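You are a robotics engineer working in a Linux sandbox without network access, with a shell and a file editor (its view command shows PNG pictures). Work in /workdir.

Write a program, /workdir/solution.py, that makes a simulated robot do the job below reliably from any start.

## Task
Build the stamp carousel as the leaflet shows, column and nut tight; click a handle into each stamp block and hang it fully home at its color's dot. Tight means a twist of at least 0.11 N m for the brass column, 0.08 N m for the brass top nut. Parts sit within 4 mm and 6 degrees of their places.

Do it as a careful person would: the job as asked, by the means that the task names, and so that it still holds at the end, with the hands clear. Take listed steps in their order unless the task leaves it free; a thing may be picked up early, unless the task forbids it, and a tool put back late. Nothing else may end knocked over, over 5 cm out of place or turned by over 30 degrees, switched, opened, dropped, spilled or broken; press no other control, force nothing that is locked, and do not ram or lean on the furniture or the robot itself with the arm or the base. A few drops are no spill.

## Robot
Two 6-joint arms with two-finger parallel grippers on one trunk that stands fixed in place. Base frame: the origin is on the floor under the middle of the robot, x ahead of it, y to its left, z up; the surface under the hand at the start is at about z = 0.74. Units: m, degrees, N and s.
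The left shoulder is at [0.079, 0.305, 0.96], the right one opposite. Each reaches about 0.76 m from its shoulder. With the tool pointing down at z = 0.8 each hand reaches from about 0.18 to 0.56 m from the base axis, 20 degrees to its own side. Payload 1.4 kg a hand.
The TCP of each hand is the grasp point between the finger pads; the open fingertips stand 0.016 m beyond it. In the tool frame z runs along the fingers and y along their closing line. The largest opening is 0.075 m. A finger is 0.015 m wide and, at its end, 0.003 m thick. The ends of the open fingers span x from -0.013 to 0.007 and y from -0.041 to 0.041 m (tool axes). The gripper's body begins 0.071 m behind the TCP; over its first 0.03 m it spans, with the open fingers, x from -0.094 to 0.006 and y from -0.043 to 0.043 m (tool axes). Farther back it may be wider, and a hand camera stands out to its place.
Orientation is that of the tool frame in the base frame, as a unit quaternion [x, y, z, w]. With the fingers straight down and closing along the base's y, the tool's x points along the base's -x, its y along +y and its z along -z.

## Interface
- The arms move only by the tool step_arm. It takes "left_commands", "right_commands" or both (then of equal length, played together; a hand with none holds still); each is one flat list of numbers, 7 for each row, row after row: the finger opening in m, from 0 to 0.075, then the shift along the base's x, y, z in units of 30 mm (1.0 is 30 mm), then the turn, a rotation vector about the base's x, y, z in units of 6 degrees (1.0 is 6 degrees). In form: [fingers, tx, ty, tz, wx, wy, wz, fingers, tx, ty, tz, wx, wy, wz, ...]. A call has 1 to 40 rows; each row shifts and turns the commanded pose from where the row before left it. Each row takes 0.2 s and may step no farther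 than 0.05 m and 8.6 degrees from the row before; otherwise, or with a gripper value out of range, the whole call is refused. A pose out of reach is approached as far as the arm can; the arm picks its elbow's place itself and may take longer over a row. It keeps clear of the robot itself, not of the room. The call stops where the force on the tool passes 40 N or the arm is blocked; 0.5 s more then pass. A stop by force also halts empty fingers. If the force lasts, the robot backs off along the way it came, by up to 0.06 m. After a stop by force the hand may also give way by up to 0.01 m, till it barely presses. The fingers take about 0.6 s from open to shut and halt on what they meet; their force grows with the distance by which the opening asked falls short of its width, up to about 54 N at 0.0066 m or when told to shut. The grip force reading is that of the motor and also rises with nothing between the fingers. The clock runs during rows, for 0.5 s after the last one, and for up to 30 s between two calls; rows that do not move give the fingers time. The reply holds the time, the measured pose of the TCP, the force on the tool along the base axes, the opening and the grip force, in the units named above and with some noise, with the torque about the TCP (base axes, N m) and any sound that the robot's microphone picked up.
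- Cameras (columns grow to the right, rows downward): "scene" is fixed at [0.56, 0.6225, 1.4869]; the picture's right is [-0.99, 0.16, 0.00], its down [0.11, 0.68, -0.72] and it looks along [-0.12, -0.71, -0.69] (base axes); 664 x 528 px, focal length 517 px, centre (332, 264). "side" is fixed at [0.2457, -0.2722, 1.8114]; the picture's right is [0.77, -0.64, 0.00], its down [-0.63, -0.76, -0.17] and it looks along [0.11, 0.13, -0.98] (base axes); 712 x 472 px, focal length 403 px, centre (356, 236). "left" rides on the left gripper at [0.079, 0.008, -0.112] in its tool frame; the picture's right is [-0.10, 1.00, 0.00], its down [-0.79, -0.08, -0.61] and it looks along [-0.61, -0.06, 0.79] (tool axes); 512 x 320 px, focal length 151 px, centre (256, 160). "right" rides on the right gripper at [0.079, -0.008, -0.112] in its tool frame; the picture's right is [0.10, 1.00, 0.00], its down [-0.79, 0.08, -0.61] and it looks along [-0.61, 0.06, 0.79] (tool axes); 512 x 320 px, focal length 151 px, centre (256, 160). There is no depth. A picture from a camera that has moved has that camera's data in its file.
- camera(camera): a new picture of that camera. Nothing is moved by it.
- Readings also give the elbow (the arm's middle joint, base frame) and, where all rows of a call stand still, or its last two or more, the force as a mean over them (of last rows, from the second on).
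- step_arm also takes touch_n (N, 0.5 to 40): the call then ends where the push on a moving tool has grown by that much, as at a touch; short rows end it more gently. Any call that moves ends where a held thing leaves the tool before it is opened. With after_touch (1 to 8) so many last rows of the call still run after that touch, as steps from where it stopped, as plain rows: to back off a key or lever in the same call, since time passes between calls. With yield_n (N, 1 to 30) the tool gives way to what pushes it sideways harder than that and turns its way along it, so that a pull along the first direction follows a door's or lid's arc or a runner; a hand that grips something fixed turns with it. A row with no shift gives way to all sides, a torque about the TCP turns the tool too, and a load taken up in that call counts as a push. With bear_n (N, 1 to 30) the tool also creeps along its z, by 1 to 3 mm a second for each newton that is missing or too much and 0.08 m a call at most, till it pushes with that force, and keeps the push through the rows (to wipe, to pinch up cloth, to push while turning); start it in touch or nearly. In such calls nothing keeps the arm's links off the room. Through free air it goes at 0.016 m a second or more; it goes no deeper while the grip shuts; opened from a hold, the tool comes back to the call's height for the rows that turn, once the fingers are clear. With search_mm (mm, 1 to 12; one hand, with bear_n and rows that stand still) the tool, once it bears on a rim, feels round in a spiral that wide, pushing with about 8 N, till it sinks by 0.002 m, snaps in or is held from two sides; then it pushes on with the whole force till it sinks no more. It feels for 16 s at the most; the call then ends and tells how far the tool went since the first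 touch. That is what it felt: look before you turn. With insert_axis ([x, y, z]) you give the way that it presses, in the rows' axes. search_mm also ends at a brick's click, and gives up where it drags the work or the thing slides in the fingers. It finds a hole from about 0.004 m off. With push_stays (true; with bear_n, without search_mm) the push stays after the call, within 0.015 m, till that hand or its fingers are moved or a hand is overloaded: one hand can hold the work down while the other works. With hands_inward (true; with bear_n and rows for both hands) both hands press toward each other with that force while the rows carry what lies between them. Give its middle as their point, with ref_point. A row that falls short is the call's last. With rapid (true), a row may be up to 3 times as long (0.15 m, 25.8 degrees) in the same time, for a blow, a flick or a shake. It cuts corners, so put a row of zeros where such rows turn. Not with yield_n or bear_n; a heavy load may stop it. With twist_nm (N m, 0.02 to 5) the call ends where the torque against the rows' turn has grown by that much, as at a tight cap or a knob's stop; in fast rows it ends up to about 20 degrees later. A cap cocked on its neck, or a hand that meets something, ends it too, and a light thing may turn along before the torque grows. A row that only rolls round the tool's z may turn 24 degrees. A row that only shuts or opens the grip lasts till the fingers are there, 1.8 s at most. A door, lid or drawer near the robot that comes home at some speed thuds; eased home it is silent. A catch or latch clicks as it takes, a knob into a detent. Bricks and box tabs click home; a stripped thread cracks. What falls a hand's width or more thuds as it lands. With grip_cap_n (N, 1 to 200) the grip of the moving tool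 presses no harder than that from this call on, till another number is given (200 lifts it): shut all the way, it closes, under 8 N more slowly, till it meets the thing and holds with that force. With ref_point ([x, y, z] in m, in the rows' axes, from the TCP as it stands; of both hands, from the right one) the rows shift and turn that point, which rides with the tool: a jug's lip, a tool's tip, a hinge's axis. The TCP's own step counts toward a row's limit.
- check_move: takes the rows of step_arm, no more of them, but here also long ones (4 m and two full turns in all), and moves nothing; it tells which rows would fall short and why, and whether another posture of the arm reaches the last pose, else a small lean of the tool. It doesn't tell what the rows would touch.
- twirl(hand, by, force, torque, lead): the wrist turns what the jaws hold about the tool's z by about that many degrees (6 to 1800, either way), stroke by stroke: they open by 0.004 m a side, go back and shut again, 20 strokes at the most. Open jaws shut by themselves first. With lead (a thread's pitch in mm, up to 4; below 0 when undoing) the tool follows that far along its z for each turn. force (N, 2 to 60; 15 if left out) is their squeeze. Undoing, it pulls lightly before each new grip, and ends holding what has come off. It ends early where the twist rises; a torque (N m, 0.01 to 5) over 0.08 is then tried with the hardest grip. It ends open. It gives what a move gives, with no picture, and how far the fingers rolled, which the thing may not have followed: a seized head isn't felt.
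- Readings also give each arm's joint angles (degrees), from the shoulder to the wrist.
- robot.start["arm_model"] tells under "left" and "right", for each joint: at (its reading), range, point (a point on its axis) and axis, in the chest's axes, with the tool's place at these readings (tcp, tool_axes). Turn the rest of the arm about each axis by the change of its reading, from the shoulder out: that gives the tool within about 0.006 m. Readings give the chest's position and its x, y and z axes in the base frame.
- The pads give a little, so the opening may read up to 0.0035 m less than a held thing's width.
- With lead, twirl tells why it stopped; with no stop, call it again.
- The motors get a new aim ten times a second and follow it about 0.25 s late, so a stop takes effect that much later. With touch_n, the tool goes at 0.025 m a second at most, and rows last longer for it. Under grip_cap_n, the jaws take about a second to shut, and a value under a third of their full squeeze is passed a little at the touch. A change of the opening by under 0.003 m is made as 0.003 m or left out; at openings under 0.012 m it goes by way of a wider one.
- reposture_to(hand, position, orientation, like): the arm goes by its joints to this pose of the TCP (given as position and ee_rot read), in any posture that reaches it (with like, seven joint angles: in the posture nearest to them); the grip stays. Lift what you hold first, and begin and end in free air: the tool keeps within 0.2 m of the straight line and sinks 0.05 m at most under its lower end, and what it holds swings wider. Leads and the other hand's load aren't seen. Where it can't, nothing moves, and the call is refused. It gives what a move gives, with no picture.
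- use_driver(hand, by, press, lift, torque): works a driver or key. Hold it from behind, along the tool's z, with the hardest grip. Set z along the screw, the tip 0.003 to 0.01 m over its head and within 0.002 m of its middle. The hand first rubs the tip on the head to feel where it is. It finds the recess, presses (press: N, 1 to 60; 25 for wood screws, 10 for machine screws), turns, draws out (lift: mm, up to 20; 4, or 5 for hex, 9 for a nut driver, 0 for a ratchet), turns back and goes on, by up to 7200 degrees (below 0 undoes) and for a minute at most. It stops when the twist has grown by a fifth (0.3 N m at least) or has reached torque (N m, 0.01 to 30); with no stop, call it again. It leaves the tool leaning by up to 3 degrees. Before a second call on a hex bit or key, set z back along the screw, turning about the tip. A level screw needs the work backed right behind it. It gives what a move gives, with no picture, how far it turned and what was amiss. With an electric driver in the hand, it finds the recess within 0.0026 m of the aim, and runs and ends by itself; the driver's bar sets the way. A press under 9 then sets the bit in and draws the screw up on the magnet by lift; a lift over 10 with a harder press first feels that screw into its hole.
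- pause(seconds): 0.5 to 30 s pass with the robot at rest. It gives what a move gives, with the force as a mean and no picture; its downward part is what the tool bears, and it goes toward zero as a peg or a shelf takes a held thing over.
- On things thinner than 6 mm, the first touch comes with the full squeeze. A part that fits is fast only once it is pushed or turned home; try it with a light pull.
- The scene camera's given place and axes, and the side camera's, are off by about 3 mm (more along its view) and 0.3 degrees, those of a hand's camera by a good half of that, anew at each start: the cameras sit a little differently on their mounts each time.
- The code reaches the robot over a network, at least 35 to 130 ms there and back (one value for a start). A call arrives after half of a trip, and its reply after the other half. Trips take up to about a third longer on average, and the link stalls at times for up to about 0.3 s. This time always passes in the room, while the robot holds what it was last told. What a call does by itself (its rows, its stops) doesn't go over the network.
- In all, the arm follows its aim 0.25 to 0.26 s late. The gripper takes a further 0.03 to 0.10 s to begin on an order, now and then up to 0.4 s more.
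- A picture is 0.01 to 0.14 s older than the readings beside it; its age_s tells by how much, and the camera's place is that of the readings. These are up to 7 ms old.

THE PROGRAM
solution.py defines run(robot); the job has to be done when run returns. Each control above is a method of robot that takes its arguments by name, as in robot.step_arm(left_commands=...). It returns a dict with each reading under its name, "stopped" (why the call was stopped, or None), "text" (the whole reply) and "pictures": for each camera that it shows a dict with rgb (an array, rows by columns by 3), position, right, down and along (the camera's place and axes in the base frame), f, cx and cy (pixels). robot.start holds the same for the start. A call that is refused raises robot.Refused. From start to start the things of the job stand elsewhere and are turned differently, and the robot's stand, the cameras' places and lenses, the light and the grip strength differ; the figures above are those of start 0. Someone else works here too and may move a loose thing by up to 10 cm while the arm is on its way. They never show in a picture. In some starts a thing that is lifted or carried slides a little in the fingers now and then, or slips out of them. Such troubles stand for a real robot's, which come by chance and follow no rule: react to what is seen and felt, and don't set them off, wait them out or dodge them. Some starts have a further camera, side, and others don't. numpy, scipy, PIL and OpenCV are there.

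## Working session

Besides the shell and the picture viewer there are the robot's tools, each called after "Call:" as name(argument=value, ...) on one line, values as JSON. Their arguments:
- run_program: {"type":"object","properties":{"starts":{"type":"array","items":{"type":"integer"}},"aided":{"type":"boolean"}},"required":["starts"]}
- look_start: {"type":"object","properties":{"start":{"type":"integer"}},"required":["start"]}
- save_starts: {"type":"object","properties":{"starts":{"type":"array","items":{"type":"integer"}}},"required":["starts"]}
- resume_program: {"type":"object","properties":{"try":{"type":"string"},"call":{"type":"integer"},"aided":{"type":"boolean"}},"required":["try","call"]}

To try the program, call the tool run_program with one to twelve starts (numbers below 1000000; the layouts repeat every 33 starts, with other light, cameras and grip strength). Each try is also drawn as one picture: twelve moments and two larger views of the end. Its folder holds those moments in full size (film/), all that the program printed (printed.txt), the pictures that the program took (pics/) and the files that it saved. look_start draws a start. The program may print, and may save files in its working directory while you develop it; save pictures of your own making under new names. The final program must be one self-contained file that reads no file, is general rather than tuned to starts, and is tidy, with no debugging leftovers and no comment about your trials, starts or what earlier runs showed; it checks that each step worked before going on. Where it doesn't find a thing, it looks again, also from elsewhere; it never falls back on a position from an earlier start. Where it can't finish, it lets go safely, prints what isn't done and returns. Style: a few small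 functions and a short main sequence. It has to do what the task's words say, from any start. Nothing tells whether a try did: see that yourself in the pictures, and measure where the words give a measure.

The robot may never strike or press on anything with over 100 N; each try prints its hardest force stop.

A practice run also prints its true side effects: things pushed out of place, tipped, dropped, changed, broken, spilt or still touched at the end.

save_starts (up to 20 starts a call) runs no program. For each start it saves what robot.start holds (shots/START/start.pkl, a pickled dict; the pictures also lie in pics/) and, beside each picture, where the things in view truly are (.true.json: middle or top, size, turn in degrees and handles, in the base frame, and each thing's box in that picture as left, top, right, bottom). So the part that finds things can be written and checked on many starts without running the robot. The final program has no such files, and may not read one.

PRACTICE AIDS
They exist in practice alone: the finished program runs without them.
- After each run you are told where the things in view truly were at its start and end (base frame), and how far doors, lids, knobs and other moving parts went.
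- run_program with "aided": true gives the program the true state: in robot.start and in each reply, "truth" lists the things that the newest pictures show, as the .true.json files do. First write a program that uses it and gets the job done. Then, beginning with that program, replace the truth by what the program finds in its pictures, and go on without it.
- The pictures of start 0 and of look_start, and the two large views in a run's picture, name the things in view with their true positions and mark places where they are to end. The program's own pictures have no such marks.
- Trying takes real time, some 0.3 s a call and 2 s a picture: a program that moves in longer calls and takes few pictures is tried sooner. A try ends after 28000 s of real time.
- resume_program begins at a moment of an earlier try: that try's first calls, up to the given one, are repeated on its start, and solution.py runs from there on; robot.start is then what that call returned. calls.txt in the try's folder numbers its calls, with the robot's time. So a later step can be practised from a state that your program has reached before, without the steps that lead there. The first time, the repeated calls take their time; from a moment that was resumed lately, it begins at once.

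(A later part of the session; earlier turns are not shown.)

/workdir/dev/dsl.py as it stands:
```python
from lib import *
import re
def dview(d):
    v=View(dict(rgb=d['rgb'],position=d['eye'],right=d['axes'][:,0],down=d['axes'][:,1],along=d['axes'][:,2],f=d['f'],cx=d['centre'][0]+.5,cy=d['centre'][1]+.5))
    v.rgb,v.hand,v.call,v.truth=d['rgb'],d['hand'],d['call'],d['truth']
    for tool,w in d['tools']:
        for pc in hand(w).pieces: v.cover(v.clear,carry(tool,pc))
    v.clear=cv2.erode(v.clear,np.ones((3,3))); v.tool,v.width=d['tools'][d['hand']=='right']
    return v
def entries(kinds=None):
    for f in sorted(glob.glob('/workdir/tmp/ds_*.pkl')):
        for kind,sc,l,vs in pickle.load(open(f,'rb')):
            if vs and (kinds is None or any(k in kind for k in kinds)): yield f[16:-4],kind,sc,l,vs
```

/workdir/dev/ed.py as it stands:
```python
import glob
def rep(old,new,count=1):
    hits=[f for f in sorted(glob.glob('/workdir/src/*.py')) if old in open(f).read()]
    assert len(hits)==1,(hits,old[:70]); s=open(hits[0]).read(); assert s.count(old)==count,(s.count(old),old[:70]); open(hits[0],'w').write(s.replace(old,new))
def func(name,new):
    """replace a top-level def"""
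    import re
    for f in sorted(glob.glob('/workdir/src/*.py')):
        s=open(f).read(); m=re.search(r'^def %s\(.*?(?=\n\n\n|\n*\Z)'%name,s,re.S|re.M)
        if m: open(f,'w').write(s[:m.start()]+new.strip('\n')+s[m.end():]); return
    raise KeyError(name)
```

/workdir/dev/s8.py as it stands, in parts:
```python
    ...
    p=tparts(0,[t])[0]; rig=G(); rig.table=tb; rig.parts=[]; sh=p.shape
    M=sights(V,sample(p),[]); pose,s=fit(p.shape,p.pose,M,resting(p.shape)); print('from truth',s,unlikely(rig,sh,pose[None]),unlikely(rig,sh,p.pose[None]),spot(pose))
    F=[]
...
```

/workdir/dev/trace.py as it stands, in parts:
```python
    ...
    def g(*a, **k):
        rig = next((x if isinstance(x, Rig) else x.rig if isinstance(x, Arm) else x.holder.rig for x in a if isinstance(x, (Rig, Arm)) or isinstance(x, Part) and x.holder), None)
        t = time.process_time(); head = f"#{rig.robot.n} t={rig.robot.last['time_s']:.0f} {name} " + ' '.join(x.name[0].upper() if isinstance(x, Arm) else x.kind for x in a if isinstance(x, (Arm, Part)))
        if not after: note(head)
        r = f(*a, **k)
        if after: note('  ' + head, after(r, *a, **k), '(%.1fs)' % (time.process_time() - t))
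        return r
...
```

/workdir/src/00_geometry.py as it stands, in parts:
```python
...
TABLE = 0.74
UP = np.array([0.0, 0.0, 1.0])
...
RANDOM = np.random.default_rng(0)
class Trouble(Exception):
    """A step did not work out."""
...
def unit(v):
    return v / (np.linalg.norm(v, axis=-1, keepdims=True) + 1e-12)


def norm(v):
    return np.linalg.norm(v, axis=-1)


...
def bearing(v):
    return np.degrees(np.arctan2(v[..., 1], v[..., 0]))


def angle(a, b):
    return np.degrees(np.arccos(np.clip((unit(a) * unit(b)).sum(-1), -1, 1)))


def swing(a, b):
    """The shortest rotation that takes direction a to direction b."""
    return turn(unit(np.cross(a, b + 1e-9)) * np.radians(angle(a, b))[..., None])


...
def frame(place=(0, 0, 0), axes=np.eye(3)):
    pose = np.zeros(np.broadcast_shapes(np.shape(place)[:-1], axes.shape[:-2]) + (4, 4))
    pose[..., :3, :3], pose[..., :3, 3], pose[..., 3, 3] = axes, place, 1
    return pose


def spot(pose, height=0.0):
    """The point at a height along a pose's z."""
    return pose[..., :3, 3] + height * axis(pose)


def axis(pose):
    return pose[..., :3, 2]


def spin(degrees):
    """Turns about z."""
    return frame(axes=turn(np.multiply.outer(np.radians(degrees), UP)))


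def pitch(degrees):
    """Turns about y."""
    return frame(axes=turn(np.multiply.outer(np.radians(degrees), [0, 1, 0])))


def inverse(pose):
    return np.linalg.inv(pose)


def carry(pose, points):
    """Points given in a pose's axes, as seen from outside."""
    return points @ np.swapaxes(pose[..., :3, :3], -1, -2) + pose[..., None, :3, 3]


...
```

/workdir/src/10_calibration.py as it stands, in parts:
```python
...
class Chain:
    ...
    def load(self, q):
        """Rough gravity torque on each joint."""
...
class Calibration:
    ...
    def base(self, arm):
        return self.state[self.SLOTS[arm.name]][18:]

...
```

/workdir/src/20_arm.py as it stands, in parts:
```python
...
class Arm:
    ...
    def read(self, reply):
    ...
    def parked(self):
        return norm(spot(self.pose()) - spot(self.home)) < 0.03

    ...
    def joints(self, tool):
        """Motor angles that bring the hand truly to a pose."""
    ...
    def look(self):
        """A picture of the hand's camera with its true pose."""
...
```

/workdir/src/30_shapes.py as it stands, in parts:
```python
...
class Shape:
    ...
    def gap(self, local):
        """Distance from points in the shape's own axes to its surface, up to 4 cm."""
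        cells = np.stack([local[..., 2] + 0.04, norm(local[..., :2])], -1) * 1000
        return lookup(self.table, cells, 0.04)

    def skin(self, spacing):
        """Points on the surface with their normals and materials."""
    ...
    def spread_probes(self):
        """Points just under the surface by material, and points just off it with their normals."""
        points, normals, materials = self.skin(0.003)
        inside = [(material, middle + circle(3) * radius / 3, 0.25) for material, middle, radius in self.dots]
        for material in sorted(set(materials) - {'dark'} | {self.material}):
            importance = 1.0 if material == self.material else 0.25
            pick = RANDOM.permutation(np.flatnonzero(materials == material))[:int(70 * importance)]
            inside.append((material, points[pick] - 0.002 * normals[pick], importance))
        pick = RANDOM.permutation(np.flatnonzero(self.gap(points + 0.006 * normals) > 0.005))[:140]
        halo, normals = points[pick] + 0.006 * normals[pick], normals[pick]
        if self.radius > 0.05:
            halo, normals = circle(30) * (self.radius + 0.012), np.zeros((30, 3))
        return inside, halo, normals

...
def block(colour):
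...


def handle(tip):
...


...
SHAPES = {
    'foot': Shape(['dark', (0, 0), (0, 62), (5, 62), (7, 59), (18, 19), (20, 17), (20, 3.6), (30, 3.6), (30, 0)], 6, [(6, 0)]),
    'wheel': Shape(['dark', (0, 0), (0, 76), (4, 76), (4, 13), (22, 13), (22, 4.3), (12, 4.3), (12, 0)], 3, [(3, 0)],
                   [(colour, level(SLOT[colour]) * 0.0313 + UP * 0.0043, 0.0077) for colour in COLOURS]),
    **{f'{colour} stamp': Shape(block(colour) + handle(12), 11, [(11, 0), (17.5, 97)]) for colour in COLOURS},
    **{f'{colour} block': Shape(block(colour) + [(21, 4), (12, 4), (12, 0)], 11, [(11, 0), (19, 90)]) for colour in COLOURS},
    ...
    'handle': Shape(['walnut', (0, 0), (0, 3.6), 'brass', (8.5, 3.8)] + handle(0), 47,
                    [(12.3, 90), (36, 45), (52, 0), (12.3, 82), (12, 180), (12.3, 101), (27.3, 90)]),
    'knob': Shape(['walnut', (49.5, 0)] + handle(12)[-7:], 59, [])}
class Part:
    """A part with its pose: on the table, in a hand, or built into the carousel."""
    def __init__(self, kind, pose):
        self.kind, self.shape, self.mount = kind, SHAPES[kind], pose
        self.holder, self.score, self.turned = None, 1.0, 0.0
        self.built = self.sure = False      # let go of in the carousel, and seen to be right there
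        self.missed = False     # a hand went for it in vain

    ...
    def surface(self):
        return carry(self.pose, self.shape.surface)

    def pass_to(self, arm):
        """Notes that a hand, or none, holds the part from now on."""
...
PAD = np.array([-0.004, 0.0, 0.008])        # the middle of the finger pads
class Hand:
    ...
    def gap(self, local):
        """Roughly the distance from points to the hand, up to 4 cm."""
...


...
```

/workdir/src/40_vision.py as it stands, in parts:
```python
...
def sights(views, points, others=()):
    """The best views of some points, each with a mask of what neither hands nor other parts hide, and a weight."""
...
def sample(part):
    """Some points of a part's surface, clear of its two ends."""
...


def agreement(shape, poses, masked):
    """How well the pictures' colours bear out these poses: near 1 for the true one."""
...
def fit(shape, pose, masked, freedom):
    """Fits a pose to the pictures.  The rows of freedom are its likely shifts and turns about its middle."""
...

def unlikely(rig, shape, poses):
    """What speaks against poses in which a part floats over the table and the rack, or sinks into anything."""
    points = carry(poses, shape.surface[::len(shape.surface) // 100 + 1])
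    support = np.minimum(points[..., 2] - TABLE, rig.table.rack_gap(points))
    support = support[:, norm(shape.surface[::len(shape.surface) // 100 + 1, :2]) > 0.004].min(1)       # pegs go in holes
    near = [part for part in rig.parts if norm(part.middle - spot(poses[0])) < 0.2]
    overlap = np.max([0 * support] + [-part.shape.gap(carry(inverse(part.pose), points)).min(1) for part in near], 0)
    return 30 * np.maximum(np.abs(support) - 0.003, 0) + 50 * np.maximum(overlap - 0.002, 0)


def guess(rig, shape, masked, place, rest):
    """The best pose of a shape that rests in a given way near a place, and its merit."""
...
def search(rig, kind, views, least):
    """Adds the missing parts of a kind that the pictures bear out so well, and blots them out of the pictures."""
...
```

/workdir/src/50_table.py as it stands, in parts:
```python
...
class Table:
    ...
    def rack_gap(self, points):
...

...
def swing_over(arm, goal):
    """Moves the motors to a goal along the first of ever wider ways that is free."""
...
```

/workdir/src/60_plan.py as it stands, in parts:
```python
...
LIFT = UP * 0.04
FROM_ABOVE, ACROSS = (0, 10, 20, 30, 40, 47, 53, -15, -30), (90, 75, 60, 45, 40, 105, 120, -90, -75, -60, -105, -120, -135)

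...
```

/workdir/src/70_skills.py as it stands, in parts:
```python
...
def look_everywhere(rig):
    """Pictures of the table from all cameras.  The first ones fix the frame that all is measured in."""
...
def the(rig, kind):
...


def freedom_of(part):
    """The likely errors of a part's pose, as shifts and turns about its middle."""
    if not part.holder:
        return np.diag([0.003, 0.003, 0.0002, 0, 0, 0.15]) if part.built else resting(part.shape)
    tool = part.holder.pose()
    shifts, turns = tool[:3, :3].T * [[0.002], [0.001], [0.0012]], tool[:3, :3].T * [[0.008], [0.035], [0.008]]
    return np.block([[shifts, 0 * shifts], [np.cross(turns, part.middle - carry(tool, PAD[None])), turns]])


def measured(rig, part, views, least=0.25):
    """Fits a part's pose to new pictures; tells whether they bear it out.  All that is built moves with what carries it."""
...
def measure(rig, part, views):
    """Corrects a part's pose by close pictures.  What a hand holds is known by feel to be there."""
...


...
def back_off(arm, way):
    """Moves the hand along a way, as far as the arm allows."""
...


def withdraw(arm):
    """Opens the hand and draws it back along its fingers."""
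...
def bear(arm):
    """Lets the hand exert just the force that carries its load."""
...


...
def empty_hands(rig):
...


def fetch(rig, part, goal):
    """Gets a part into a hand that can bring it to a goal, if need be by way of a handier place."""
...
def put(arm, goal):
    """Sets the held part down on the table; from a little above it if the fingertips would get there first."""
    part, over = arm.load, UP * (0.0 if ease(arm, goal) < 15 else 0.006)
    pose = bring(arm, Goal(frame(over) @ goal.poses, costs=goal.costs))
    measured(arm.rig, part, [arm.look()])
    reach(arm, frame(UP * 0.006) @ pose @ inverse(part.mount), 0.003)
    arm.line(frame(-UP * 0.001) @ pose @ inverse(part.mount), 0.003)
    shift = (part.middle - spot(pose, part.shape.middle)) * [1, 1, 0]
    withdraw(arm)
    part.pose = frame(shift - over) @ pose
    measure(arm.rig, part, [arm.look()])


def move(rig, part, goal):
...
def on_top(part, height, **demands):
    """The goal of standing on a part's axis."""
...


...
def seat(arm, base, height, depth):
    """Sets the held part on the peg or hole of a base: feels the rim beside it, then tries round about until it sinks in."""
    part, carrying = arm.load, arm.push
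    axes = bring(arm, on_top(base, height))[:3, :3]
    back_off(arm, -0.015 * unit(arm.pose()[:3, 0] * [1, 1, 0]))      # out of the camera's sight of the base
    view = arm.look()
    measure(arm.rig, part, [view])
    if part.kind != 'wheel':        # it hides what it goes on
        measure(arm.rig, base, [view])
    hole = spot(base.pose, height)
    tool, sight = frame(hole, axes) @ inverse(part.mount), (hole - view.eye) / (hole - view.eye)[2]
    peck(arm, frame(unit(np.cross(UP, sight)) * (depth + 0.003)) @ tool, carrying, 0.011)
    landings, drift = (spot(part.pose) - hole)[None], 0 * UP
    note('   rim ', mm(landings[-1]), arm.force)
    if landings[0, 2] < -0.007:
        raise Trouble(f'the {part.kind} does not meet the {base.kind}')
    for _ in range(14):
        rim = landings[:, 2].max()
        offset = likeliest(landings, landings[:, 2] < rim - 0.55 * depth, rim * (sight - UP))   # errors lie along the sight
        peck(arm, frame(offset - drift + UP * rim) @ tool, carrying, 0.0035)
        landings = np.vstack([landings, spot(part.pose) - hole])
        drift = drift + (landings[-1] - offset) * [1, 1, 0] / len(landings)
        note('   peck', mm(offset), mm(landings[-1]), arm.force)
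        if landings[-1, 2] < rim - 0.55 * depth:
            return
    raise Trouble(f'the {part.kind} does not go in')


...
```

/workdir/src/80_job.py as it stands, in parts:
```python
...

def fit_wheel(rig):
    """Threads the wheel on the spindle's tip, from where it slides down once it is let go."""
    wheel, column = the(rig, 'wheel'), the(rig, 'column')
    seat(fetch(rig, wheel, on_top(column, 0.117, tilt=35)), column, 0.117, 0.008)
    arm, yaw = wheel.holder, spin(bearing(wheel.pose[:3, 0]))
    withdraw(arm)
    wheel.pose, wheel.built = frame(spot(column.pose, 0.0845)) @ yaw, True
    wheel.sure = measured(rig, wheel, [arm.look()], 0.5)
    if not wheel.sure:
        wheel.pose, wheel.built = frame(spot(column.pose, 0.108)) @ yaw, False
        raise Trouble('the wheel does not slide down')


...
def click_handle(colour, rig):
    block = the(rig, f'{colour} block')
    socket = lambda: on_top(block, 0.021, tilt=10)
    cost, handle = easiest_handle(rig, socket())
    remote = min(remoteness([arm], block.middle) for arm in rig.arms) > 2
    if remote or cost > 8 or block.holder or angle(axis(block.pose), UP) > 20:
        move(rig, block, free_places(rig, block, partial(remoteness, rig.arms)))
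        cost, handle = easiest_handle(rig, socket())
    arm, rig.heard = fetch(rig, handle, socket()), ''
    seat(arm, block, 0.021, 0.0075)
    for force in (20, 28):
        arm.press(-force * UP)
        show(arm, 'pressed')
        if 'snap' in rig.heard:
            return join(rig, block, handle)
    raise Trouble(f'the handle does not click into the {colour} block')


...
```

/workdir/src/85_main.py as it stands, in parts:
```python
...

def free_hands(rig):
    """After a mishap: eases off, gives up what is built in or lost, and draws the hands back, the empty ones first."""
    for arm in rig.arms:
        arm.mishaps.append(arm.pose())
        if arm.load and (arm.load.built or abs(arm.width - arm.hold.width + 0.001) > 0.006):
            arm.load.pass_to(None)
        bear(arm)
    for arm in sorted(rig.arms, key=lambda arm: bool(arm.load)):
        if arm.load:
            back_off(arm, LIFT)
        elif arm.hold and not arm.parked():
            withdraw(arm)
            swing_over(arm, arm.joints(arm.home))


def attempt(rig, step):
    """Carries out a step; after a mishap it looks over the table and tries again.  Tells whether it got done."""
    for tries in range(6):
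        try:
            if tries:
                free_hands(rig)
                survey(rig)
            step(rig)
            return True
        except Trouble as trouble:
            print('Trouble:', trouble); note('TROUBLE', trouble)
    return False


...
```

```bash
cd /workdir; cat > dev/w5.py <<'E'
"""held handles: wide refit"""
from dsl import *
MODE=sys.argv[1]
sh=SHAPES['handle']
def probes(self,power):
    points, normals, materials = self.skin(0.003)
    odds=np.maximum(norm(points[:,:2]),0.004)**-power*(1 if power==0 else 0.3+np.abs(norm(normals[:,:2])))
    order=np.argsort(RANDOM.exponential(1/odds)); points,normals,materials=points[order],normals[order],materials[order]
    inside=[]
    for material in sorted(set(materials) - {'dark'} | {self.material}):
        importance = 1.0 if material == self.material else 0.25
        pick = np.flatnonzero(materials == material)[:int(70 * importance)]
        inside.append((material, points[pick] - 0.002 * normals[pick], importance))
    pick = np.flatnonzero(self.gap(points + 0.006 * normals) > 0.005)[:140]
    return inside, points[pick] + 0.006 * normals[pick], normals[pick]
sh.probes=probes(sh,float(MODE))
A=np.arange(0,360,10); gains=[]; true=[]
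for run,kind,sc,l,vs in entries(['handle']):
    m=re.search(r'in hand \[(.*?)\] a\[(.*?)\] true-\[(.*?)\] tilt (\S+)/(\d+)',l)
    if not m: continue
    at,a,err=[np.array(x.split(),float) for x in m.groups()[:3]]; V=[dview(d) for d in vs]; v=V[-1]
    h=0.0107 if v.width<0.02 else 0.047
    tool=v.tool; mount=frame(at/1000,swing(UP,unit(a)))@frame(-UP*h); p=Part('handle',tool@mount)
    pads=tool@frame(at/1000); poses=pads@pitch(A)@inverse(pads)@p.pose
    M=sights(V,sample(p)); g=agreement(sh,poses,M); i=g.argmax(); dt=float(m[4])-int(m[5]); bad=abs(dt)>20
    if not bad: gains.append(g[i]-g[0]); true.append(g[0])
    if bad or g[i]-g[0]>0.06 or abs(dt)>6:
        t=min([t for t in v.truth if 'handle' in t['name']],key=lambda t:norm(t['centre']-p.middle))
        print(run,v.call,'h%.0f'%(h*1e3),'dt %.0f'%dt,'g0 %.2f best %.2f at %d'%(g[0],g[i],(A[i]+180)%360-180),'err %.0f -> %.0f'%(norm(err),1e3*norm(spot(poses[i],.0295)-t['centre'])),len(V))
print(len(gains),'gain pct',np.percentile(gains,[50,90,97,100]).round(2),'true',np.percentile(true,[3,10,50]).round(2))
E
(python dev/w5.py 0 > tmp/o1.txt 2>&1 &); python dev/w5.py 1.5 > tmp/o2.txt 2>&1; sleep 3; cat tmp/o1.txt; echo; cat tmp/o2.txt
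```

```text
029_start2 450 h11 dt -1 g0 0.32 best 0.49 at -120 err 4 -> 30 1
029_start2 466 h47 dt -0 g0 0.48 best 0.56 at 130 err 1 -> 32 1
029_start2 531 h47 dt -3 g0 0.31 best 0.38 at 130 err 0 -> 32 1
029_start2 642 h11 dt 2 g0 0.18 best 0.38 at 60 err 3 -> 18 1
029_start5 688 h47 dt -1 g0 0.39 best 0.48 at 150 err 1 -> 33 1
029_start5 850 h11 dt 1 g0 0.40 best 0.47 at 60 err 1 -> 19 1
029_start5 1135 h11 dt -2 g0 0.25 best 0.41 at 70 err 2 -> 22 1
030_start0 508 h47 dt -0 g0 0.24 best 0.33 at 110 err 7 -> 35 1
030_start0 564 h11 dt -2 g0 0.33 best 0.50 at -60 err 8 -> 19 1
030_start0 683 h47 dt 0 g0 0.31 best 0.39 at 120 err 8 -> 33 1
030_start0 909 h11 dt -1 g0 0.37 best 0.44 at 20 err 3 -> 8 1
030_start0 916 h11 dt -4 g0 0.25 best 0.33 at -110 err 12 -> 21 2
030_start10 357 h47 dt 1 g0 0.47 best 0.54 at 20 err 1 -> 7 1
030_start10 415 h47 dt 2 g0 0.48 best 0.56 at 20 err 2 -> 7 1
030_start10 418 h47 dt 6 g0 0.41 best 0.48 at 10 err 5 -> 7 1
030_start10 725 h11 dt -2 g0 0.24 best 0.36 at -50 err 2 -> 16 1
030_start10 758 h11 dt -7 g0 0.33 best 0.37 at 30 err 5 -> 9 1
030_start11 518 h47 dt -2 g0 0.32 best 0.39 at 130 err 5 -> 36 1
030_start3 334 h11 dt -6 g0 0.63 best 0.63 at 0 err 2 -> 2 1
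030_start3 431 h47 dt 3 g0 0.48 best 0.58 at 10 err 2 -> 4 1
030_start3 614 h11 dt -1 g0 0.47 best 0.54 at 10 err 2 -> 3 1
030_start3 855 h47 dt 0 g0 0.54 best 0.60 at 150 err 4 -> 38 1
030_start3 1084 h47 dt -2 g0 0.47 best 0.57 at 140 err 5 -> 37 1
030_start3 1312 h47 dt -2 g0 0.40 best 0.49 at 130 err 5 -> 36 1
030_start4 315 h11 dt 0 g0 0.20 best 0.44 at 60 err 2 -> 19 1
030_start4 332 h47 dt -1 g0 0.54 best 0.60 at 130 err 1 -> 32 1
030_start9 596 h11 dt -7 g0 0.66 best 0.66 at 0 err 3 -> 4 2
030_start9 600 h11 dt -8 g0 0.62 best 0.62 at 0 err 3 -> 4 2
031_start11 375 h47 dt -1 g0 0.36 best 0.51 at 130 err 1 -> 32 1
031_start11 579 h11 dt 4 g0 0.06 best 0.24 at 60 err 4 -> 20 1
031_start11 600 h47 dt -2 g0 0.49 best 0.56 at 130 err 3 -> 35 1
031_start11 669 h11 dt 1 g0 0.17 best 0.31 at 70 err 4 -> 22 1
031_start11 722 h11 dt 3 g0 0.12 best 0.45 at 40 err 5 -> 13 1
031_start11 740 h47 dt -4 g0 0.48 best 0.55 at 130 err 2 -> 31 1
031_start11 835 h11 dt -0 g0 0.37 best 0.44 at -10 err 3 -> 5 1
031_start11 839 h11 dt -6 g0 0.19 best 0.26 at -120 err 3 -> 32 2
031_start11 858 h47 dt -6 g0 0.56 best 0.56 at 0 err 7 -> 7 1
031_start11 976 h11 dt -3 g0 0.16 best 0.23 at 60 err 3 -> 16 1
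031_start11 1013 h11 dt -4 g0 0.25 best 0.35 at -100 err 2 -> 28 1
031_start11 1047 h11 dt 1 g0 0.33 best 0.52 at 60 err 1 -> 19 1
031_start12 394 h47 dt -1 g0 0.40 best 0.50 at 150 err 2 -> 34 1
031_start12 470 h47 dt 0 g0 0.41 best 0.54 at 130 err 2 -> 32 1
031_start12 553 h11 dt 1 g0 0.41 best 0.51 at -40 err 3 -> 12 2
031_start13 445 h47 dt -1 g0 0.46 best 0.52 at 150 err 1 -> 34 1
031_start13 509 h11 dt 1 g0 0.40 best 0.46 at 60 err 3 -> 17 1
031_start13 708 h11 dt -78 g0 0.21 best 0.28 at -60 err 21 -> 22 1
031_start13 712 h11 dt -68 g0 0.47 best 0.47 at 0 err 21 -> 21 2
031_start13 715 h11 dt -67 g0 0.45 best 0.45 at 0 err 21 -> 21 2
031_start13 726 h47 dt -77 g0 0.55 best 0.75 at 70 err 22 -> 3 1
031_start13 754 h47 dt -77 g0 0.61 best 0.72 at 60 err 22 -> 6 1
031_start13 782 h47 dt -75 g0 0.61 best 0.72 at 50 err 22 -> 9 1
031_start13 811 h47 dt -73 g0 0.62 best 0.75 at 60 err 24 -> 7 1
031_start13 840 h47 dt -72 g0 0.59 best 0.64 at 60 err 24 -> 7 1
031_start15 520 h47 dt 0 g0 0.34 best 0.45 at 130 err 1 -> 32 1
031_start15 599 h11 dt 4 g0 0.24 best 0.42 at 50 err 4 -> 17 1
031_start15 661 h11 dt -1 g0 0.36 best 0.56 at 60 err 1 -> 18 1
031_start15 833 h11 dt 8 g0 0.06 best 0.26 at 30 err 4 -> 11 1
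031_start15 837 h11 dt 7 g0 0.27 best 0.35 at -90 err 6 -> 32 2
031_start15 840 h11 dt 7 g0 0.31 best 0.35 at -10 err 5 -> 7 2
031_start15 851 h47 dt -8 g0 0.52 best 0.52 at 0 err 5 -> 5 1
031_start7 387 h11 dt 4 g0 0.07 best 0.32 at 60 err 2 -> 18 1
031_start7 407 h47 dt -0 g0 0.42 best 0.50 at 140 err 2 -> 34 1
031_start7 502 h47 dt -1 g0 0.42 best 0.48 at 140 err 3 -> 35 1
031_start7 669 h11 dt -10 g0 0.30 best 0.52 at 20 err 3 -> 9 1
031_start7 673 h11 dt -10 g0 0.35 best 0.42 at 10 err 3 -> 12 2
031_start7 676 h11 dt -9 g0 0.29 best 0.32 at 10 err 3 -> 12 2
031_start8 364 h11 dt 1 g0 0.17 best 0.28 at -140 err 1 -> 36 2
031_start8 367 h11 dt 1 g0 0.11 best 0.20 at -140 err 1 -> 36 2
031_start8 377 h47 dt -2 g0 0.19 best 0.30 at 130 err 3 -> 33 1
031_start8 453 h47 dt 2 g0 0.33 best 0.45 at 130 err 2 -> 33 1
031_start8 456 h47 dt -2 g0 0.19 best 0.29 at 130 err 3 -> 33 1
031_start8 519 h47 dt 2 g0 0.41 best 0.51 at 130 err 3 -> 34 1
031_start8 661 h47 dt -3 g0 0.23 best 0.34 at 120 err 3 -> 32 1
031_start8 895 h11 dt -6 g0 0.57 best 0.58 at -10 err 6 -> 8 1
031_start8 899 h11 dt -12 g0 0.68 best 0.68 at 0 err 5 -> 5 2
031_start8 902 h11 dt -12 g0 0.54 best 0.54 at 0 err 5 -> 5 2
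031_start8 915 h47 dt -12 g0 0.25 best 0.36 at 130 err 6 -> 35 1
031_start8 1043 h47 dt -11 g0 0.12 best 0.21 at -10 err 5 -> 2 1
031_start8 1173 h47 dt -11 g0 0.43 best 0.49 at 130 err 5 -> 35 1
031_start8 1305 h47 dt -11 g0 0.15 best 0.25 at -10 err 4 -> 2 1
031_start8 1427 h47 dt -11 g0 0.42 best 0.51 at 130 err 5 -> 35 1
031_start8 1552 h47 dt -12 g0 0.24 best 0.33 at -20 err 3 -> 5 1
293 gain pct [0.   0.1  0.18 0.33] true [0.17 0.25 0.47]

029_start2 450 h11 dt -1 g0 0.43 best 0.51 at -120 err 4 -> 30 1
029_start2 454 h11 dt -2 g0 0.37 best 0.52 at -130 err 1 -> 34 2
029_start2 457 h11 dt -1 g0 0.34 best 0.49 at -130 err 2 -> 35 2
029_start2 466 h47 dt -0 g0 0.44 best 0.54 at 130 err 1 -> 32 1
029_start2 642 h11 dt 2 g0 0.19 best 0.47 at -130 err 3 -> 36 1
029_start2 665 h11 dt 2 g0 0.38 best 0.51 at 60 err 4 -> 18 1
029_start2 688 h11 dt 2 g0 0.45 best 0.54 at -120 err 3 -> 35 1
029_start2 705 h11 dt 1 g0 0.37 best 0.50 at 70 err 3 -> 20 1
029_start5 688 h47 dt -1 g0 0.30 best 0.49 at 150 err 1 -> 33 1
029_start5 850 h11 dt 1 g0 0.39 best 0.51 at -130 err 1 -> 34 1
029_start5 901 h47 dt -0 g0 0.50 best 0.59 at 150 err 3 -> 35 1
029_start5 1135 h11 dt -2 g0 0.30 best 0.42 at -120 err 2 -> 33 1
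030_start0 440 h47 dt -1 g0 0.51 best 0.59 at 150 err 3 -> 36 1
030_start0 508 h47 dt -0 g0 0.34 best 0.44 at -10 err 7 -> 5 1
030_start0 564 h11 dt -2 g0 0.40 best 0.55 at -60 err 8 -> 19 1
030_start0 568 h11 dt -3 g0 0.30 best 0.39 at -110 err 3 -> 32 2
030_start0 683 h47 dt 0 g0 0.40 best 0.47 at -10 err 8 -> 9 1
030_start0 913 h11 dt -4 g0 0.28 best 0.45 at -110 err 12 -> 21 2
030_start0 916 h11 dt -4 g0 0.19 best 0.37 at -110 err 12 -> 21 2
030_start10 415 h47 dt 2 g0 0.44 best 0.54 at 130 err 2 -> 33 1
030_start10 449 h47 dt -5 g0 0.35 best 0.47 at 150 err 4 -> 33 1
030_start10 498 h47 dt 1 g0 0.48 best 0.54 at 120 err 5 -> 34 1
030_start10 725 h11 dt -2 g0 0.33 best 0.44 at -50 err 2 -> 16 1
030_start10 758 h11 dt -7 g0 0.36 best 0.36 at 0 err 5 -> 5 1
030_start10 830 h11 dt -2 g0 0.22 best 0.29 at -110 err 4 -> 32 2
030_start10 894 h11 dt 2 g0 0.20 best 0.41 at -120 err 4 -> 37 2
030_start10 897 h11 dt 2 g0 0.23 best 0.34 at -130 err 6 -> 37 2
030_start11 446 h47 dt -2 g0 0.45 best 0.52 at 150 err 1 -> 35 1
030_start3 334 h11 dt -6 g0 0.63 best 0.63 at 0 err 2 -> 2 1
030_start3 431 h47 dt 3 g0 0.41 best 0.55 at 150 err 2 -> 34 1
030_start3 505 h11 dt 2 g0 0.31 best 0.38 at 10 err 1 -> 3 2
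030_start3 633 h47 dt -1 g0 0.47 best 0.54 at 140 err 4 -> 36 1
030_start3 855 h47 dt 0 g0 0.47 best 0.58 at 150 err 4 -> 38 1
030_start3 969 h47 dt -2 g0 0.52 best 0.59 at 150 err 5 -> 38 1
030_start3 1084 h47 dt -2 g0 0.39 best 0.54 at 140 err 5 -> 37 1
030_start3 1197 h47 dt -3 g0 0.48 best 0.54 at 150 err 4 -> 38 1
030_start3 1312 h47 dt -2 g0 0.38 best 0.49 at 140 err 5 -> 38 1
030_start4 315 h11 dt 0 g0 0.22 best 0.49 at 60 err 2 -> 19 1
030_start4 319 h11 dt -2 g0 0.27 best 0.45 at -130 err 2 -> 32 2
030_start4 322 h11 dt -3 g0 0.25 best 0.39 at -130 err 1 -> 33 2
030_start4 332 h47 dt -1 g0 0.51 best 0.58 at 130 err 1 -> 32 1
030_start9 411 h11 dt -0 g0 0.44 best 0.56 at -120 err 6 -> 37 2
030_start9 414 h11 dt 0 g0 0.46 best 0.56 at -130 err 5 -> 38 2
030_start9 424 h47 dt -1 g0 0.39 best 0.48 at 150 err 2 -> 36 1
030_start9 518 h47 dt -0 g0 0.48 best 0.58 at 140 err 1 -> 34 1
030_start9 596 h11 dt -7 g0 0.66 best 0.66 at 0 err 3 -> 4 2
030_start9 600 h11 dt -8 g0 0.63 best 0.63 at 0 err 3 -> 4 2
030_start9 610 h47 dt -2 g0 0.53 best 0.60 at -10 err 2 -> 4 1
030_start9 670 h11 dt -2 g0 0.34 best 0.47 at -120 err 3 -> 34 2
030_start9 673 h11 dt -2 g0 0.33 best 0.43 at 60 err 3 -> 17 2
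030_start9 948 h11 dt -3 g0 0.44 best 0.52 at -110 err 2 -> 32 2
030_start9 951 h11 dt -3 g0 0.43 best 0.59 at -120 err 2 -> 33 2
030_start9 961 h47 dt -3 g0 0.44 best 0.51 at 150 err 4 -> 38 1
031_start11 375 h47 dt -1 g0 0.35 best 0.48 at 130 err 1 -> 32 1
031_start11 579 h11 dt 4 g0 0.08 best 0.24 at -130 err 4 -> 39 1
031_start11 583 h11 dt 4 g0 0.05 best 0.33 at -130 err 3 -> 34 2
031_start11 586 h11 dt 6 g0 0.08 best 0.23 at -130 err 3 -> 36 2
031_start11 600 h47 dt -2 g0 0.49 best 0.55 at 130 err 3 -> 35 1
031_start11 669 h11 dt 1 g0 0.27 best 0.34 at -60 err 4 -> 21 1
031_start11 673 h11 dt -2 g0 0.19 best 0.30 at 80 err 3 -> 22 2
031_start11 676 h11 dt -3 g0 0.19 best 0.34 at -110 err 3 -> 33 2
031_start11 722 h11 dt 3 g0 0.17 best 0.53 at -140 err 5 -> 34 1
031_start11 730 h11 dt 1 g0 0.37 best 0.49 at -60 err 3 -> 22 2
031_start11 740 h47 dt -4 g0 0.44 best 0.53 at 130 err 2 -> 31 1
031_start11 839 h11 dt -6 g0 0.20 best 0.30 at -130 err 3 -> 33 2
031_start11 858 h47 dt -6 g0 0.59 best 0.59 at 0 err 7 -> 7 1
031_start11 1047 h11 dt 1 g0 0.33 best 0.58 at 60 err 1 -> 19 1
031_start12 394 h47 dt -1 g0 0.30 best 0.49 at 150 err 2 -> 34 1
031_start12 470 h47 dt 0 g0 0.44 best 0.54 at 130 err 2 -> 32 1
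031_start12 550 h11 dt 1 g0 0.45 best 0.52 at -130 err 3 -> 33 2
031_start12 553 h11 dt 1 g0 0.46 best 0.54 at -130 err 3 -> 33 2
031_start12 813 h47 dt -0 g0 0.52 best 0.59 at -10 err 1 -> 2 1
031_start13 435 h11 dt -3 g0 0.41 best 0.48 at -40 err 3 -> 15 2
031_start13 445 h47 dt -1 g0 0.39 best 0.51 at 150 err 1 -> 34 1
031_start13 509 h11 dt 1 g0 0.41 best 0.49 at -120 err 3 -> 33 1
031_start13 513 h11 dt 1 g0 0.36 best 0.44 at 60 err 2 -> 17 2
031_start13 708 h11 dt -78 g0 0.03 best 0.19 at -60 err 21 -> 22 1
031_start13 712 h11 dt -68 g0 0.32 best 0.32 at -80 err 21 -> 30 2
031_start13 715 h11 dt -67 g0 0.33 best 0.33 at 0 err 21 -> 21 2
031_start13 726 h47 dt -77 g0 0.57 best 0.75 at 70 err 22 -> 3 1
031_start13 754 h47 dt -77 g0 0.63 best 0.73 at 60 err 22 -> 6 1
031_start13 782 h47 dt -75 g0 0.60 best 0.69 at 60 err 22 -> 6 1
031_start13 811 h47 dt -73 g0 0.64 best 0.74 at 70 err 24 -> 4 1
031_start13 840 h47 dt -72 g0 0.58 best 0.63 at 10 err 24 -> 21 1
031_start15 520 h47 dt 0 g0 0.43 best 0.51 at 130 err 1 -> 32 1
031_start15 599 h11 dt 4 g0 0.21 best 0.47 at -140 err 4 -> 38 1
031_start15 603 h11 dt 0 g0 0.36 best 0.44 at -20 err 4 -> 11 2
031_start15 661 h11 dt -1 g0 0.35 best 0.54 at 60 err 1 -> 18 1
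031_start15 833 h11 dt 8 g0 0.05 best 0.29 at 30 err 4 -> 11 1
031_start15 837 h11 dt 7 g0 0.27 best 0.35 at -90 err 6 -> 32 2
031_start15 840 h11 dt 7 g0 0.25 best 0.33 at -150 err 5 -> 42 2
031_start15 851 h47 dt -8 g0 0.53 best 0.53 at 0 err 5 -> 5 1
031_start7 387 h11 dt 4 g0 0.08 best 0.35 at -130 err 2 -> 36 1
031_start7 391 h11 dt 2 g0 0.09 best 0.17 at -130 err 2 -> 35 2
031_start7 407 h47 dt -0 g0 0.44 best 0.52 at 140 err 2 -> 34 1
031_start7 669 h11 dt -10 g0 0.27 best 0.41 at -90 err 3 -> 23 1
031_start7 673 h11 dt -10 g0 0.26 best 0.39 at 80 err 3 -> 17 2
031_start7 676 h11 dt -9 g0 0.17 best 0.40 at 140 err 3 -> 23 2
031_start7 767 h47 dt -0 g0 0.39 best 0.45 at -10 err 2 -> 2 1
031_start8 360 h11 dt -0 g0 0.35 best 0.44 at -130 err 2 -> 35 1
031_start8 364 h11 dt 1 g0 0.10 best 0.26 at -140 err 1 -> 36 2
031_start8 367 h11 dt 1 g0 0.06 best 0.20 at -150 err 1 -> 37 2
031_start8 377 h47 dt -2 g0 0.31 best 0.37 at 130 err 3 -> 33 1
031_start8 453 h47 dt 2 g0 0.43 best 0.53 at 130 err 2 -> 33 1
031_start8 519 h47 dt 2 g0 0.48 best 0.57 at 130 err 3 -> 34 1
031_start8 661 h47 dt -3 g0 0.37 best 0.45 at 120 err 3 -> 32 1
031_start8 805 h11 dt 1 g0 0.34 best 0.51 at 60 err 1 -> 19 1
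031_start8 812 h11 dt 0 g0 0.13 best 0.32 at -130 err 2 -> 34 2
031_start8 895 h11 dt -6 g0 0.51 best 0.51 at -10 err 6 -> 8 1
031_start8 899 h11 dt -12 g0 0.64 best 0.64 at 0 err 5 -> 5 2
031_start8 902 h11 dt -12 g0 0.52 best 0.52 at 0 err 5 -> 5 2
031_start8 915 h47 dt -12 g0 0.33 best 0.46 at -10 err 6 -> 3 1
031_start8 1043 h47 dt -11 g0 0.21 best 0.30 at -10 err 5 -> 2 1
031_start8 1173 h47 dt -11 g0 0.44 best 0.55 at -10 err 5 -> 2 1
031_start8 1305 h47 dt -11 g0 0.20 best 0.31 at -10 err 4 -> 2 1
031_start8 1427 h47 dt -11 g0 0.41 best 0.54 at -10 err 5 -> 3 1
031_start8 1552 h47 dt -12 g0 0.27 best 0.40 at -10 err 3 -> 2 1
293 gain pct [0.02 0.14 0.21 0.36] true [0.16 0.25 0.46]
```

```bash
cd /workdir; cat > dev/w6.py <<'E'
"""held handles: freedom"""
from dsl import *
exec(open('/workdir/dev/w5.py').read().split('sh.probes=')[0].split('MODE=sys.argv[1]')[1])
P=float(sys.argv[1]); sh.probes=probes(sh,P); H=float(sys.argv[2])
D=[]
for run,kind,sc,l,vs in entries(['handle']):
    m=re.search(r'in hand \[(.*?)\] a\[(.*?)\] true-\[(.*?)\] tilt (\S+)/(\d+)',l)
    if not m or abs(float(m[4])-int(m[5]))>20: continue
    w=vs[-1]['tools'][vs[-1]['hand']=='right'][1]; h=0.0107 if w<0.02 else 0.047
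    if abs(h-H)>0.005 or (h<0.02 and len(vs)<2): continue
    at,a,err=[np.array(x.split(),float) for x in m.groups()[:3]]; V=[dview(d) for d in vs]; v=V[-1]
    at[1]=0; a[1]=0; tool=v.tool; p=Part('handle',tool@frame(at/1000,swing(UP,unit(a)))@frame(-UP*h))
    t=min([t for t in v.truth if 'handle' in t['name']],key=lambda t:norm(t['centre']-p.middle)); M=sights(V,sample(p)); out=[]
    for tu in ([.008,.035,.008],[.008,.07,.008],[.04,.05,.04],[.08,.08,.08]):
        shifts, turns = tool[:3, :3].T * [[0.002], [0.001], [0.0012]], tool[:3, :3].T * np.array(tu)[:,None]
        F=np.block([[shifts, 0 * shifts], [np.cross(turns, p.middle - carry(tool, PAD[None])), turns]])
        pose,s=fit(sh,p.pose,M,F); pose,s=fit(sh,pose,M,F) if norm(spot(pose)-spot(p.pose))>0.002 else (pose,s)
        out.append((abs(angle(axis(pose),UP)-t['tilt']),1e3*norm(spot(pose,.0295)-t['centre']),s))
    D.append([(abs(angle(axis(p.pose),UP)-t['tilt']),1e3*norm(spot(p.pose,.0295)-t['centre']),0)]+out)
D=np.array(D); print(P,H,len(D))
for k in range(5): print(k,'tilt',np.percentile(D[:,k,0],[50,80,90,97,100]).round(1),'centre',np.percentile(D[:,k,1],[50,80,90,97,100]).round(1),'score',np.percentile(D[:,k,2],[3,10,50]).round(2))
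E
(python dev/w6.py 0 0.0107 > tmp/o1.txt 2>&1; python dev/w6.py 0 0.047 >> tmp/o1.txt 2>&1) & (python dev/w6.py 1.5 0.0107 > tmp/o2.txt 2>&1; python dev/w6.py 1.5 0.047 >> tmp/o2.txt 2>&1); wait; cat tmp/o1.txt tmp/o2.txt
```

```text
0.0 0.0107 117
0 tilt [ 1.9  3.4  4.7  8.2 13.2] centre [ 2.6  3.5  4.4  8.9 12.8] score [0. 0. 0.]
1 tilt [ 1.9  3.2  5.1  8.5 12.4] centre [ 2.7  3.7  4.6  6.  11.5] score [0.21 0.27 0.51]
2 tilt [ 1.9  3.2  5.2  9.5 12.7] centre [ 2.7  3.7  4.6  6.  11.2] score [0.2  0.29 0.51]
3 tilt [ 1.7  3.2  4.4  8.2 11.2] centre [ 2.4  3.7  4.4  6.1 10.6] score [0.2  0.28 0.51]
4 tilt [ 1.6  2.9  4.4  8.3 10.8] centre [ 2.4  3.7  4.6  6.  10.4] score [0.2  0.28 0.51]
0.0 0.047 101
0 tilt [ 1.2  2.3  4.6 11.2 11.8] centre [2.8 4.6 5.2 7.8 8.3] score [0. 0. 0.]
1 tilt [ 1.   2.1  2.7  3.9 11.4] centre [2.8 4.5 5.2 6.9 8. ] score [0.23 0.28 0.44]
2 tilt [1.3 2.3 2.7 4.4 6.5] centre [2.7 4.4 4.9 7.  8. ] score [0.22 0.29 0.44]
3 tilt [ 1.1  2.2  2.8  3.5 11.6] centre [2.7 4.5 5.4 7.  7.9] score [0.21 0.28 0.45]
4 tilt [1.2 2.4 2.9 4.1 6.9] centre [2.7 4.5 5.1 7.  7.9] score [0.22 0.29 0.45]
1.5 0.0107 117
0 tilt [ 1.9  3.4  4.7  8.2 13.2] centre [ 2.6  3.5  4.4  8.9 12.8] score [0. 0. 0.]
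1 tilt [ 1.9  3.3  5.2  8.6 12.7] centre [ 2.7  3.6  4.5  6.  11.4] score [0.12 0.21 0.45]
2 tilt [ 1.9  3.2  4.6  9.7 13.3] centre [ 2.6  3.6  4.7  6.  11.2] score [0.13 0.21 0.44]
3 tilt [ 1.7  3.1  4.9  7.6 10.6] centre [ 2.4  3.6  4.4  6.1 10.6] score [0.08 0.21 0.45]
4 tilt [1.7 2.8 4.4 7.7 9.3] centre [ 2.5  3.7  4.6  6.5 10.5] score [0.07 0.21 0.45]
1.5 0.047 101
0 tilt [ 1.2  2.3  4.6 11.2 11.8] centre [2.8 4.6 5.2 7.8 8.3] score [0. 0. 0.]
1 tilt [ 1.2  2.3  2.7  3.9 11.6] centre [2.8 4.3 4.9 7.  8.1] score [0.31 0.37 0.48]
2 tilt [1.2 2.2 2.9 4.3 6.4] centre [2.7 4.4 4.9 7.  8.1] score [0.32 0.38 0.47]
3 tilt [1.1 2.2 2.7 3.6 4.1] centre [2.6 4.3 4.9 7.  8. ] score [0.31 0.38 0.48]
4 tilt [1.2 2.3 2.8 3.7 4.2] centre [2.7 4.4 4.7 7.  7.9] score [0.32 0.38 0.48]
```

```bash
cd /workdir; cat > dev/p2.py <<'E'
import sys; sys.path.insert(0,'/workdir/dev')
from ed import *
rep("(90, 75, 60, 45, 40, 105, 120, -90, -75, -60, -105, -120, -135)","(90, 75, 60, 45, 40, 105, 120, 135, 142, -90, -75, -60, -45, -38, -105, -120)")
rep("""        points, normals, materials = self.skin(0.003)
        inside =""","""        points, normals, materials = self.skin(0.003)
        odds = (0.3 + norm(normals[:, :2])) / np.maximum(norm(points[:, :2]), 0.004) ** 1.5      # slim lengths tell its direction
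        order = np.argsort(RANDOM.exponential(1 / odds if self.material == 'walnut' else 1 + 0 * odds))
        points, normals, materials = points[order], normals[order], materials[order]
        inside =""")
rep("pick = RANDOM.permutation(np.flatnonzero(materials == material))[:int(70 * importance)]","pick = np.flatnonzero(materials == material)[:int(70 * importance)]")
rep("pick = RANDOM.permutation(np.flatnonzero(self.gap(points + 0.006 * normals) > 0.005))[:140]","pick = np.flatnonzero(self.gap(points + 0.006 * normals) > 0.005)[:140]")
rep("[(12.3, 90), (36, 45), (52, 0), (12.3, 82), (12, 180), (12.3, 101), (27.3, 90)]","[(12.3, 90), (36, 45), (52, 0), (12.3, 82), (47, 0), (12, 180), (12.3, 101), (27.3, 90)]")
func('unlikely','''
def unlikely(rig, shape, poses):
    """What speaks against poses in which a part floats over the table and the rack, or sinks into anything."""
    local = shape.surface[::len(shape.surface) // 100 + 1]
    points = carry(poses, local)
    support = np.minimum(points[..., 2] - TABLE, rig.table.rack_gap(points))
    misfit = np.maximum(support.min(1), -support[:, norm(local[:, :2]) > 0.004].min(1))       # pegs go in holes
    near = [part for part in rig.parts if norm(part.middle - spot(poses[0])) < 0.2]
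    overlap = np.max([0 * misfit] + [-part.shape.gap(carry(inverse(part.pose), points)).min(1) for part in near], 0)
    return 30 * np.maximum(misfit - 0.003, 0) + 50 * np.maximum(overlap - 0.002, 0)
''')
rep("""    tool = part.holder.pose()
    shifts, turns = tool[:3, :3].T * [[0.002], [0.001], [0.0012]], tool[:3, :3].T * [[0.008], [0.035], [0.008]]
""","""    tool, play = part.holder.pose(), [[0.04], [0.05], [0.04]] if part.kind == 'handle' else [[0.008], [0.035], [0.008]]
    shifts, turns = tool[:3, :3].T * [[0.002], [0.001], [0.0012]], tool[:3, :3].T * play
""")
rep("# a hand went for it in vain","# a hand went for it, or tried to fit it, in vain")
rep("""    part.pose = frame(shift - over) @ pose
    measure(arm.rig, part, [arm.look()])
""","""    part.pose = frame(shift - over) @ pose
    if not part.missed:
        measure(arm.rig, part, [arm.look()])
""")
rep("""    hole = spot(base.pose, height)
""","""    hole, part.missed = spot(base.pose, height), True
""")
rep("""        if landings[-1, 2] < rim - 0.55 * depth:
            return
""","""        if landings[-1, 2] < rim - 0.55 * depth:
            part.missed = False
            return
""")
rep("""    raise Trouble(f'the handle does not click into the {colour} block')""","""    handle.missed = True
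    raise Trouble(f'the handle does not click into the {colour} block')""")
func('fit_wheel','''
def wheel_is_down(rig, views):
    wheel, home = the(rig, 'wheel'), spot(the(rig, 'column').pose, 0.085)
    wheel.pose = frame(home) @ spin(bearing(wheel.pose[:3, 0]))
    return measured(rig, wheel, views, 0.3) and norm(spot(wheel.pose) - home) < 0.006


def fit_wheel(rig):
    """Threads the wheel on the spindle's tip, from where it slides down once it is let go."""
    wheel, column = the(rig, 'wheel'), the(rig, 'column')
    if not wheel.built:
        arm = fetch(rig, wheel, on_top(column, 0.117, tilt=35))
        seat(arm, column, 0.117, 0.008)
        wheel.built = True
        withdraw(arm)
        wheel.sure = wheel_is_down(rig, [arm.look()])
    wheel.sure = wheel.built = wheel.sure or wheel_is_down(rig, look_everywhere(rig))
    if not wheel.sure:
        wheel.pose = frame(spot(column.pose, 0.108), wheel.pose[:3, :3])
        raise Trouble('the wheel does not slide down')
''')
func('free_hands','''
def free_hands(rig):
    """After a mishap: eases off, gives up what is built in or lost, draws the hands back, and puts down what did not fit."""
    for arm in rig.arms:
        arm.mishaps.append(arm.pose())
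        if arm.load and (arm.load.built or abs(arm.width - arm.hold.width + 0.001) > 0.006):
            arm.load.pass_to(None)
        bear(arm)
    for arm in sorted(rig.arms, key=lambda arm: bool(arm.load)):
        if arm.load:
            back_off(arm, LIFT)
        elif arm.hold and not arm.parked():
            withdraw(arm)
            swing_over(arm, arm.joints(arm.home))
    if any(part.holder and part.missed for part in rig.parts):
        empty_hands(rig)
''')
rep("for tries in range(6):","for tries in range(8):")
E
python dev/p2.py; grep -n "missed" src/*.py
```

```text
src/20_arm.py:32:        self.fix = np.eye(4)            # what the model missed in the last picture, in tool axes
src/30_shapes.py:132:        self.missed = False     # a hand went for it, or tried to fit it, in vain
src/70_skills.py:41:        if part.missed or not measured(rig, part, views, 0.5):
src/70_skills.py:116:        raise Trouble(f'the {arm.name} hand missed its hold')
src/70_skills.py:123:    part.missed = True
src/70_skills.py:130:    part.missed = False
src/70_skills.py:233:    if not part.missed:
src/70_skills.py:278:    hole, part.missed = spot(base.pose, height), True
src/70_skills.py:293:            part.missed = False
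src/80_job.py:106:    handle.missed = True
src/85_main.py:18:    if any(part.holder and part.missed for part in rig.parts):
```

```bash
cd /workdir; (python dev/fake.py 21 22 32 3 > tmp/o1.txt 2>&1 &); for s in 6 12 15; do echo == $s; awk '/===== stand the foot/,/===== screw the col/' runs/031_start$s/notes.txt | grep -E "foot|TROUBLE" | cut -c1-175 | head -14; done
```

```text
== 6
===== stand the foot in a free place call 22 t 42.5
#37 t=82 move foot
  #37 t=82 route foot cost 8.6 R s26 tilt30 at[-1.0 14.0] o27 c6.7 (0.1s)
#37 t=82 pick R foot
  #40 meas foot sc 0.92 d[-0.9 0.9 -0.1] r0.3 at [624.8 -116.0 739.3] true-[-0.1 5.0 -0.7] tilt 0.5/0 
  #43 meas foot sc 0.90 d[0.0 -0.2 0.0] r0.2 at [624.8 -116.2 739.3] true-[-0.1 4.8 -0.7] tilt 0.4/0 
TROUBLE the right arm stopped: stopped in row 6 (right hand): the arm was blocked; the commanded pose is now the measured one
#70 t=138 move foot
  #72 meas foot sc 0.68 d[3.9 4.2 -1.1] r11.5 in hand [-2.2 -0.7 16.4] a[-0.31  0.01 -0.95] true-[-3.3 4.5 2.2] tilt 11.7/11 
  #78 meas foot sc 0.91 d[-2.5 -3.2 0.9] r0.2 at [423.0 149.1 740.9] true-[-3.0 6.0 0.9] tilt 0.2/0 
== 12
===== stand the foot in a free place call 22 t 40.7
#37 t=89 move foot
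  #37 t=89 route foot cost 9.6 R s26 tilt40 at[-1.0 14.0] o27 c7.0 (0.1s)
  #37 t=89 route foot cost 9.6 R s26 tilt40 at[-1.0 14.0] o27 c7.0 (0.0s)
  #37 t=89 route foot cost 4.7 L s26 tilt0 at[-4.0 14.0] o27 c4.7 (0.0s)
  #37 t=89 route foot cost 9.6 R s26 tilt40 at[-1.0 14.0] o27 c7.0 (0.0s)
  #37 t=89 route foot cost 4.7 L s26 tilt0 at[-4.0 14.0] o27 c4.7 (0.0s)
  #37 t=89 route foot cost 9.7 R s26 tilt40 at[-1.0 14.0] o27 c7.0 (0.0s)
  #37 t=89 route foot cost 7.9 R s26 tilt20 at[-1.0 14.0] o27 c6.2 (0.1s)
#37 t=89 pick R foot
  #40 meas foot sc 0.90 d[-0.2 0.6 -0.4] r0.3 at [638.0 -100.7 739.5] true-[-0.8 1.3 -0.5] tilt 0.5/0 
  #42 meas foot sc 0.85 d[0.1 -0.1 -0.3] r0.2 at [638.1 -100.8 739.2] true-[-0.8 1.2 -0.8] tilt 0.4/0 
TROUBLE the right arm stopped: stopped in row 6 (right hand): the arm was blocked; the commanded pose is now the measured one
#69 t=147 move foot
== 15
===== stand the foot in a free place call 22 t 41.7
#58 t=108 move foot
  #58 t=108 route foot cost 9.6 L s26 tilt40 at[-1.0 14.0] o27 c7.0 (0.1s)
  #58 t=108 route foot cost 9.7 L s26 tilt40 at[-1.0 14.0] o27 c7.0 (0.1s)
  #58 t=108 route foot cost 4.7 L s26 tilt0 at[-4.0 14.0] o27 c4.7 (0.0s)
  #58 t=108 route foot cost 9.6 L s26 tilt40 at[-1.0 14.0] o27 c7.0 (0.1s)
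  #58 t=108 route foot cost 4.7 L s26 tilt0 at[-4.0 14.0] o27 c4.7 (0.0s)
  #58 t=108 route foot cost 9.6 R s26 tilt40 at[-1.0 14.0] o27 c7.0 (0.1s)
  #58 t=108 route foot cost 7.9 R s26 tilt20 at[-1.0 14.0] o27 c6.2 (0.1s)
#58 t=108 pick L foot
  #60 meas foot sc 0.91 d[-0.1 1.0 -0.1] r0.5 at [590.6 2.8 739.6] true-[-1.2 1.8 -0.4] tilt 0.6/0 
  #62 meas foot sc 0.81 d[0.2 0.3 -0.1] r0.4 at [590.8 3.1 739.5] true-[-1.1 2.1 -0.5] tilt 0.4/0 
TROUBLE the left arm stopped: stopped in row 6 (left hand): the arm was blocked; the commanded pose is now the measured one
#92 t=163 move foot
```

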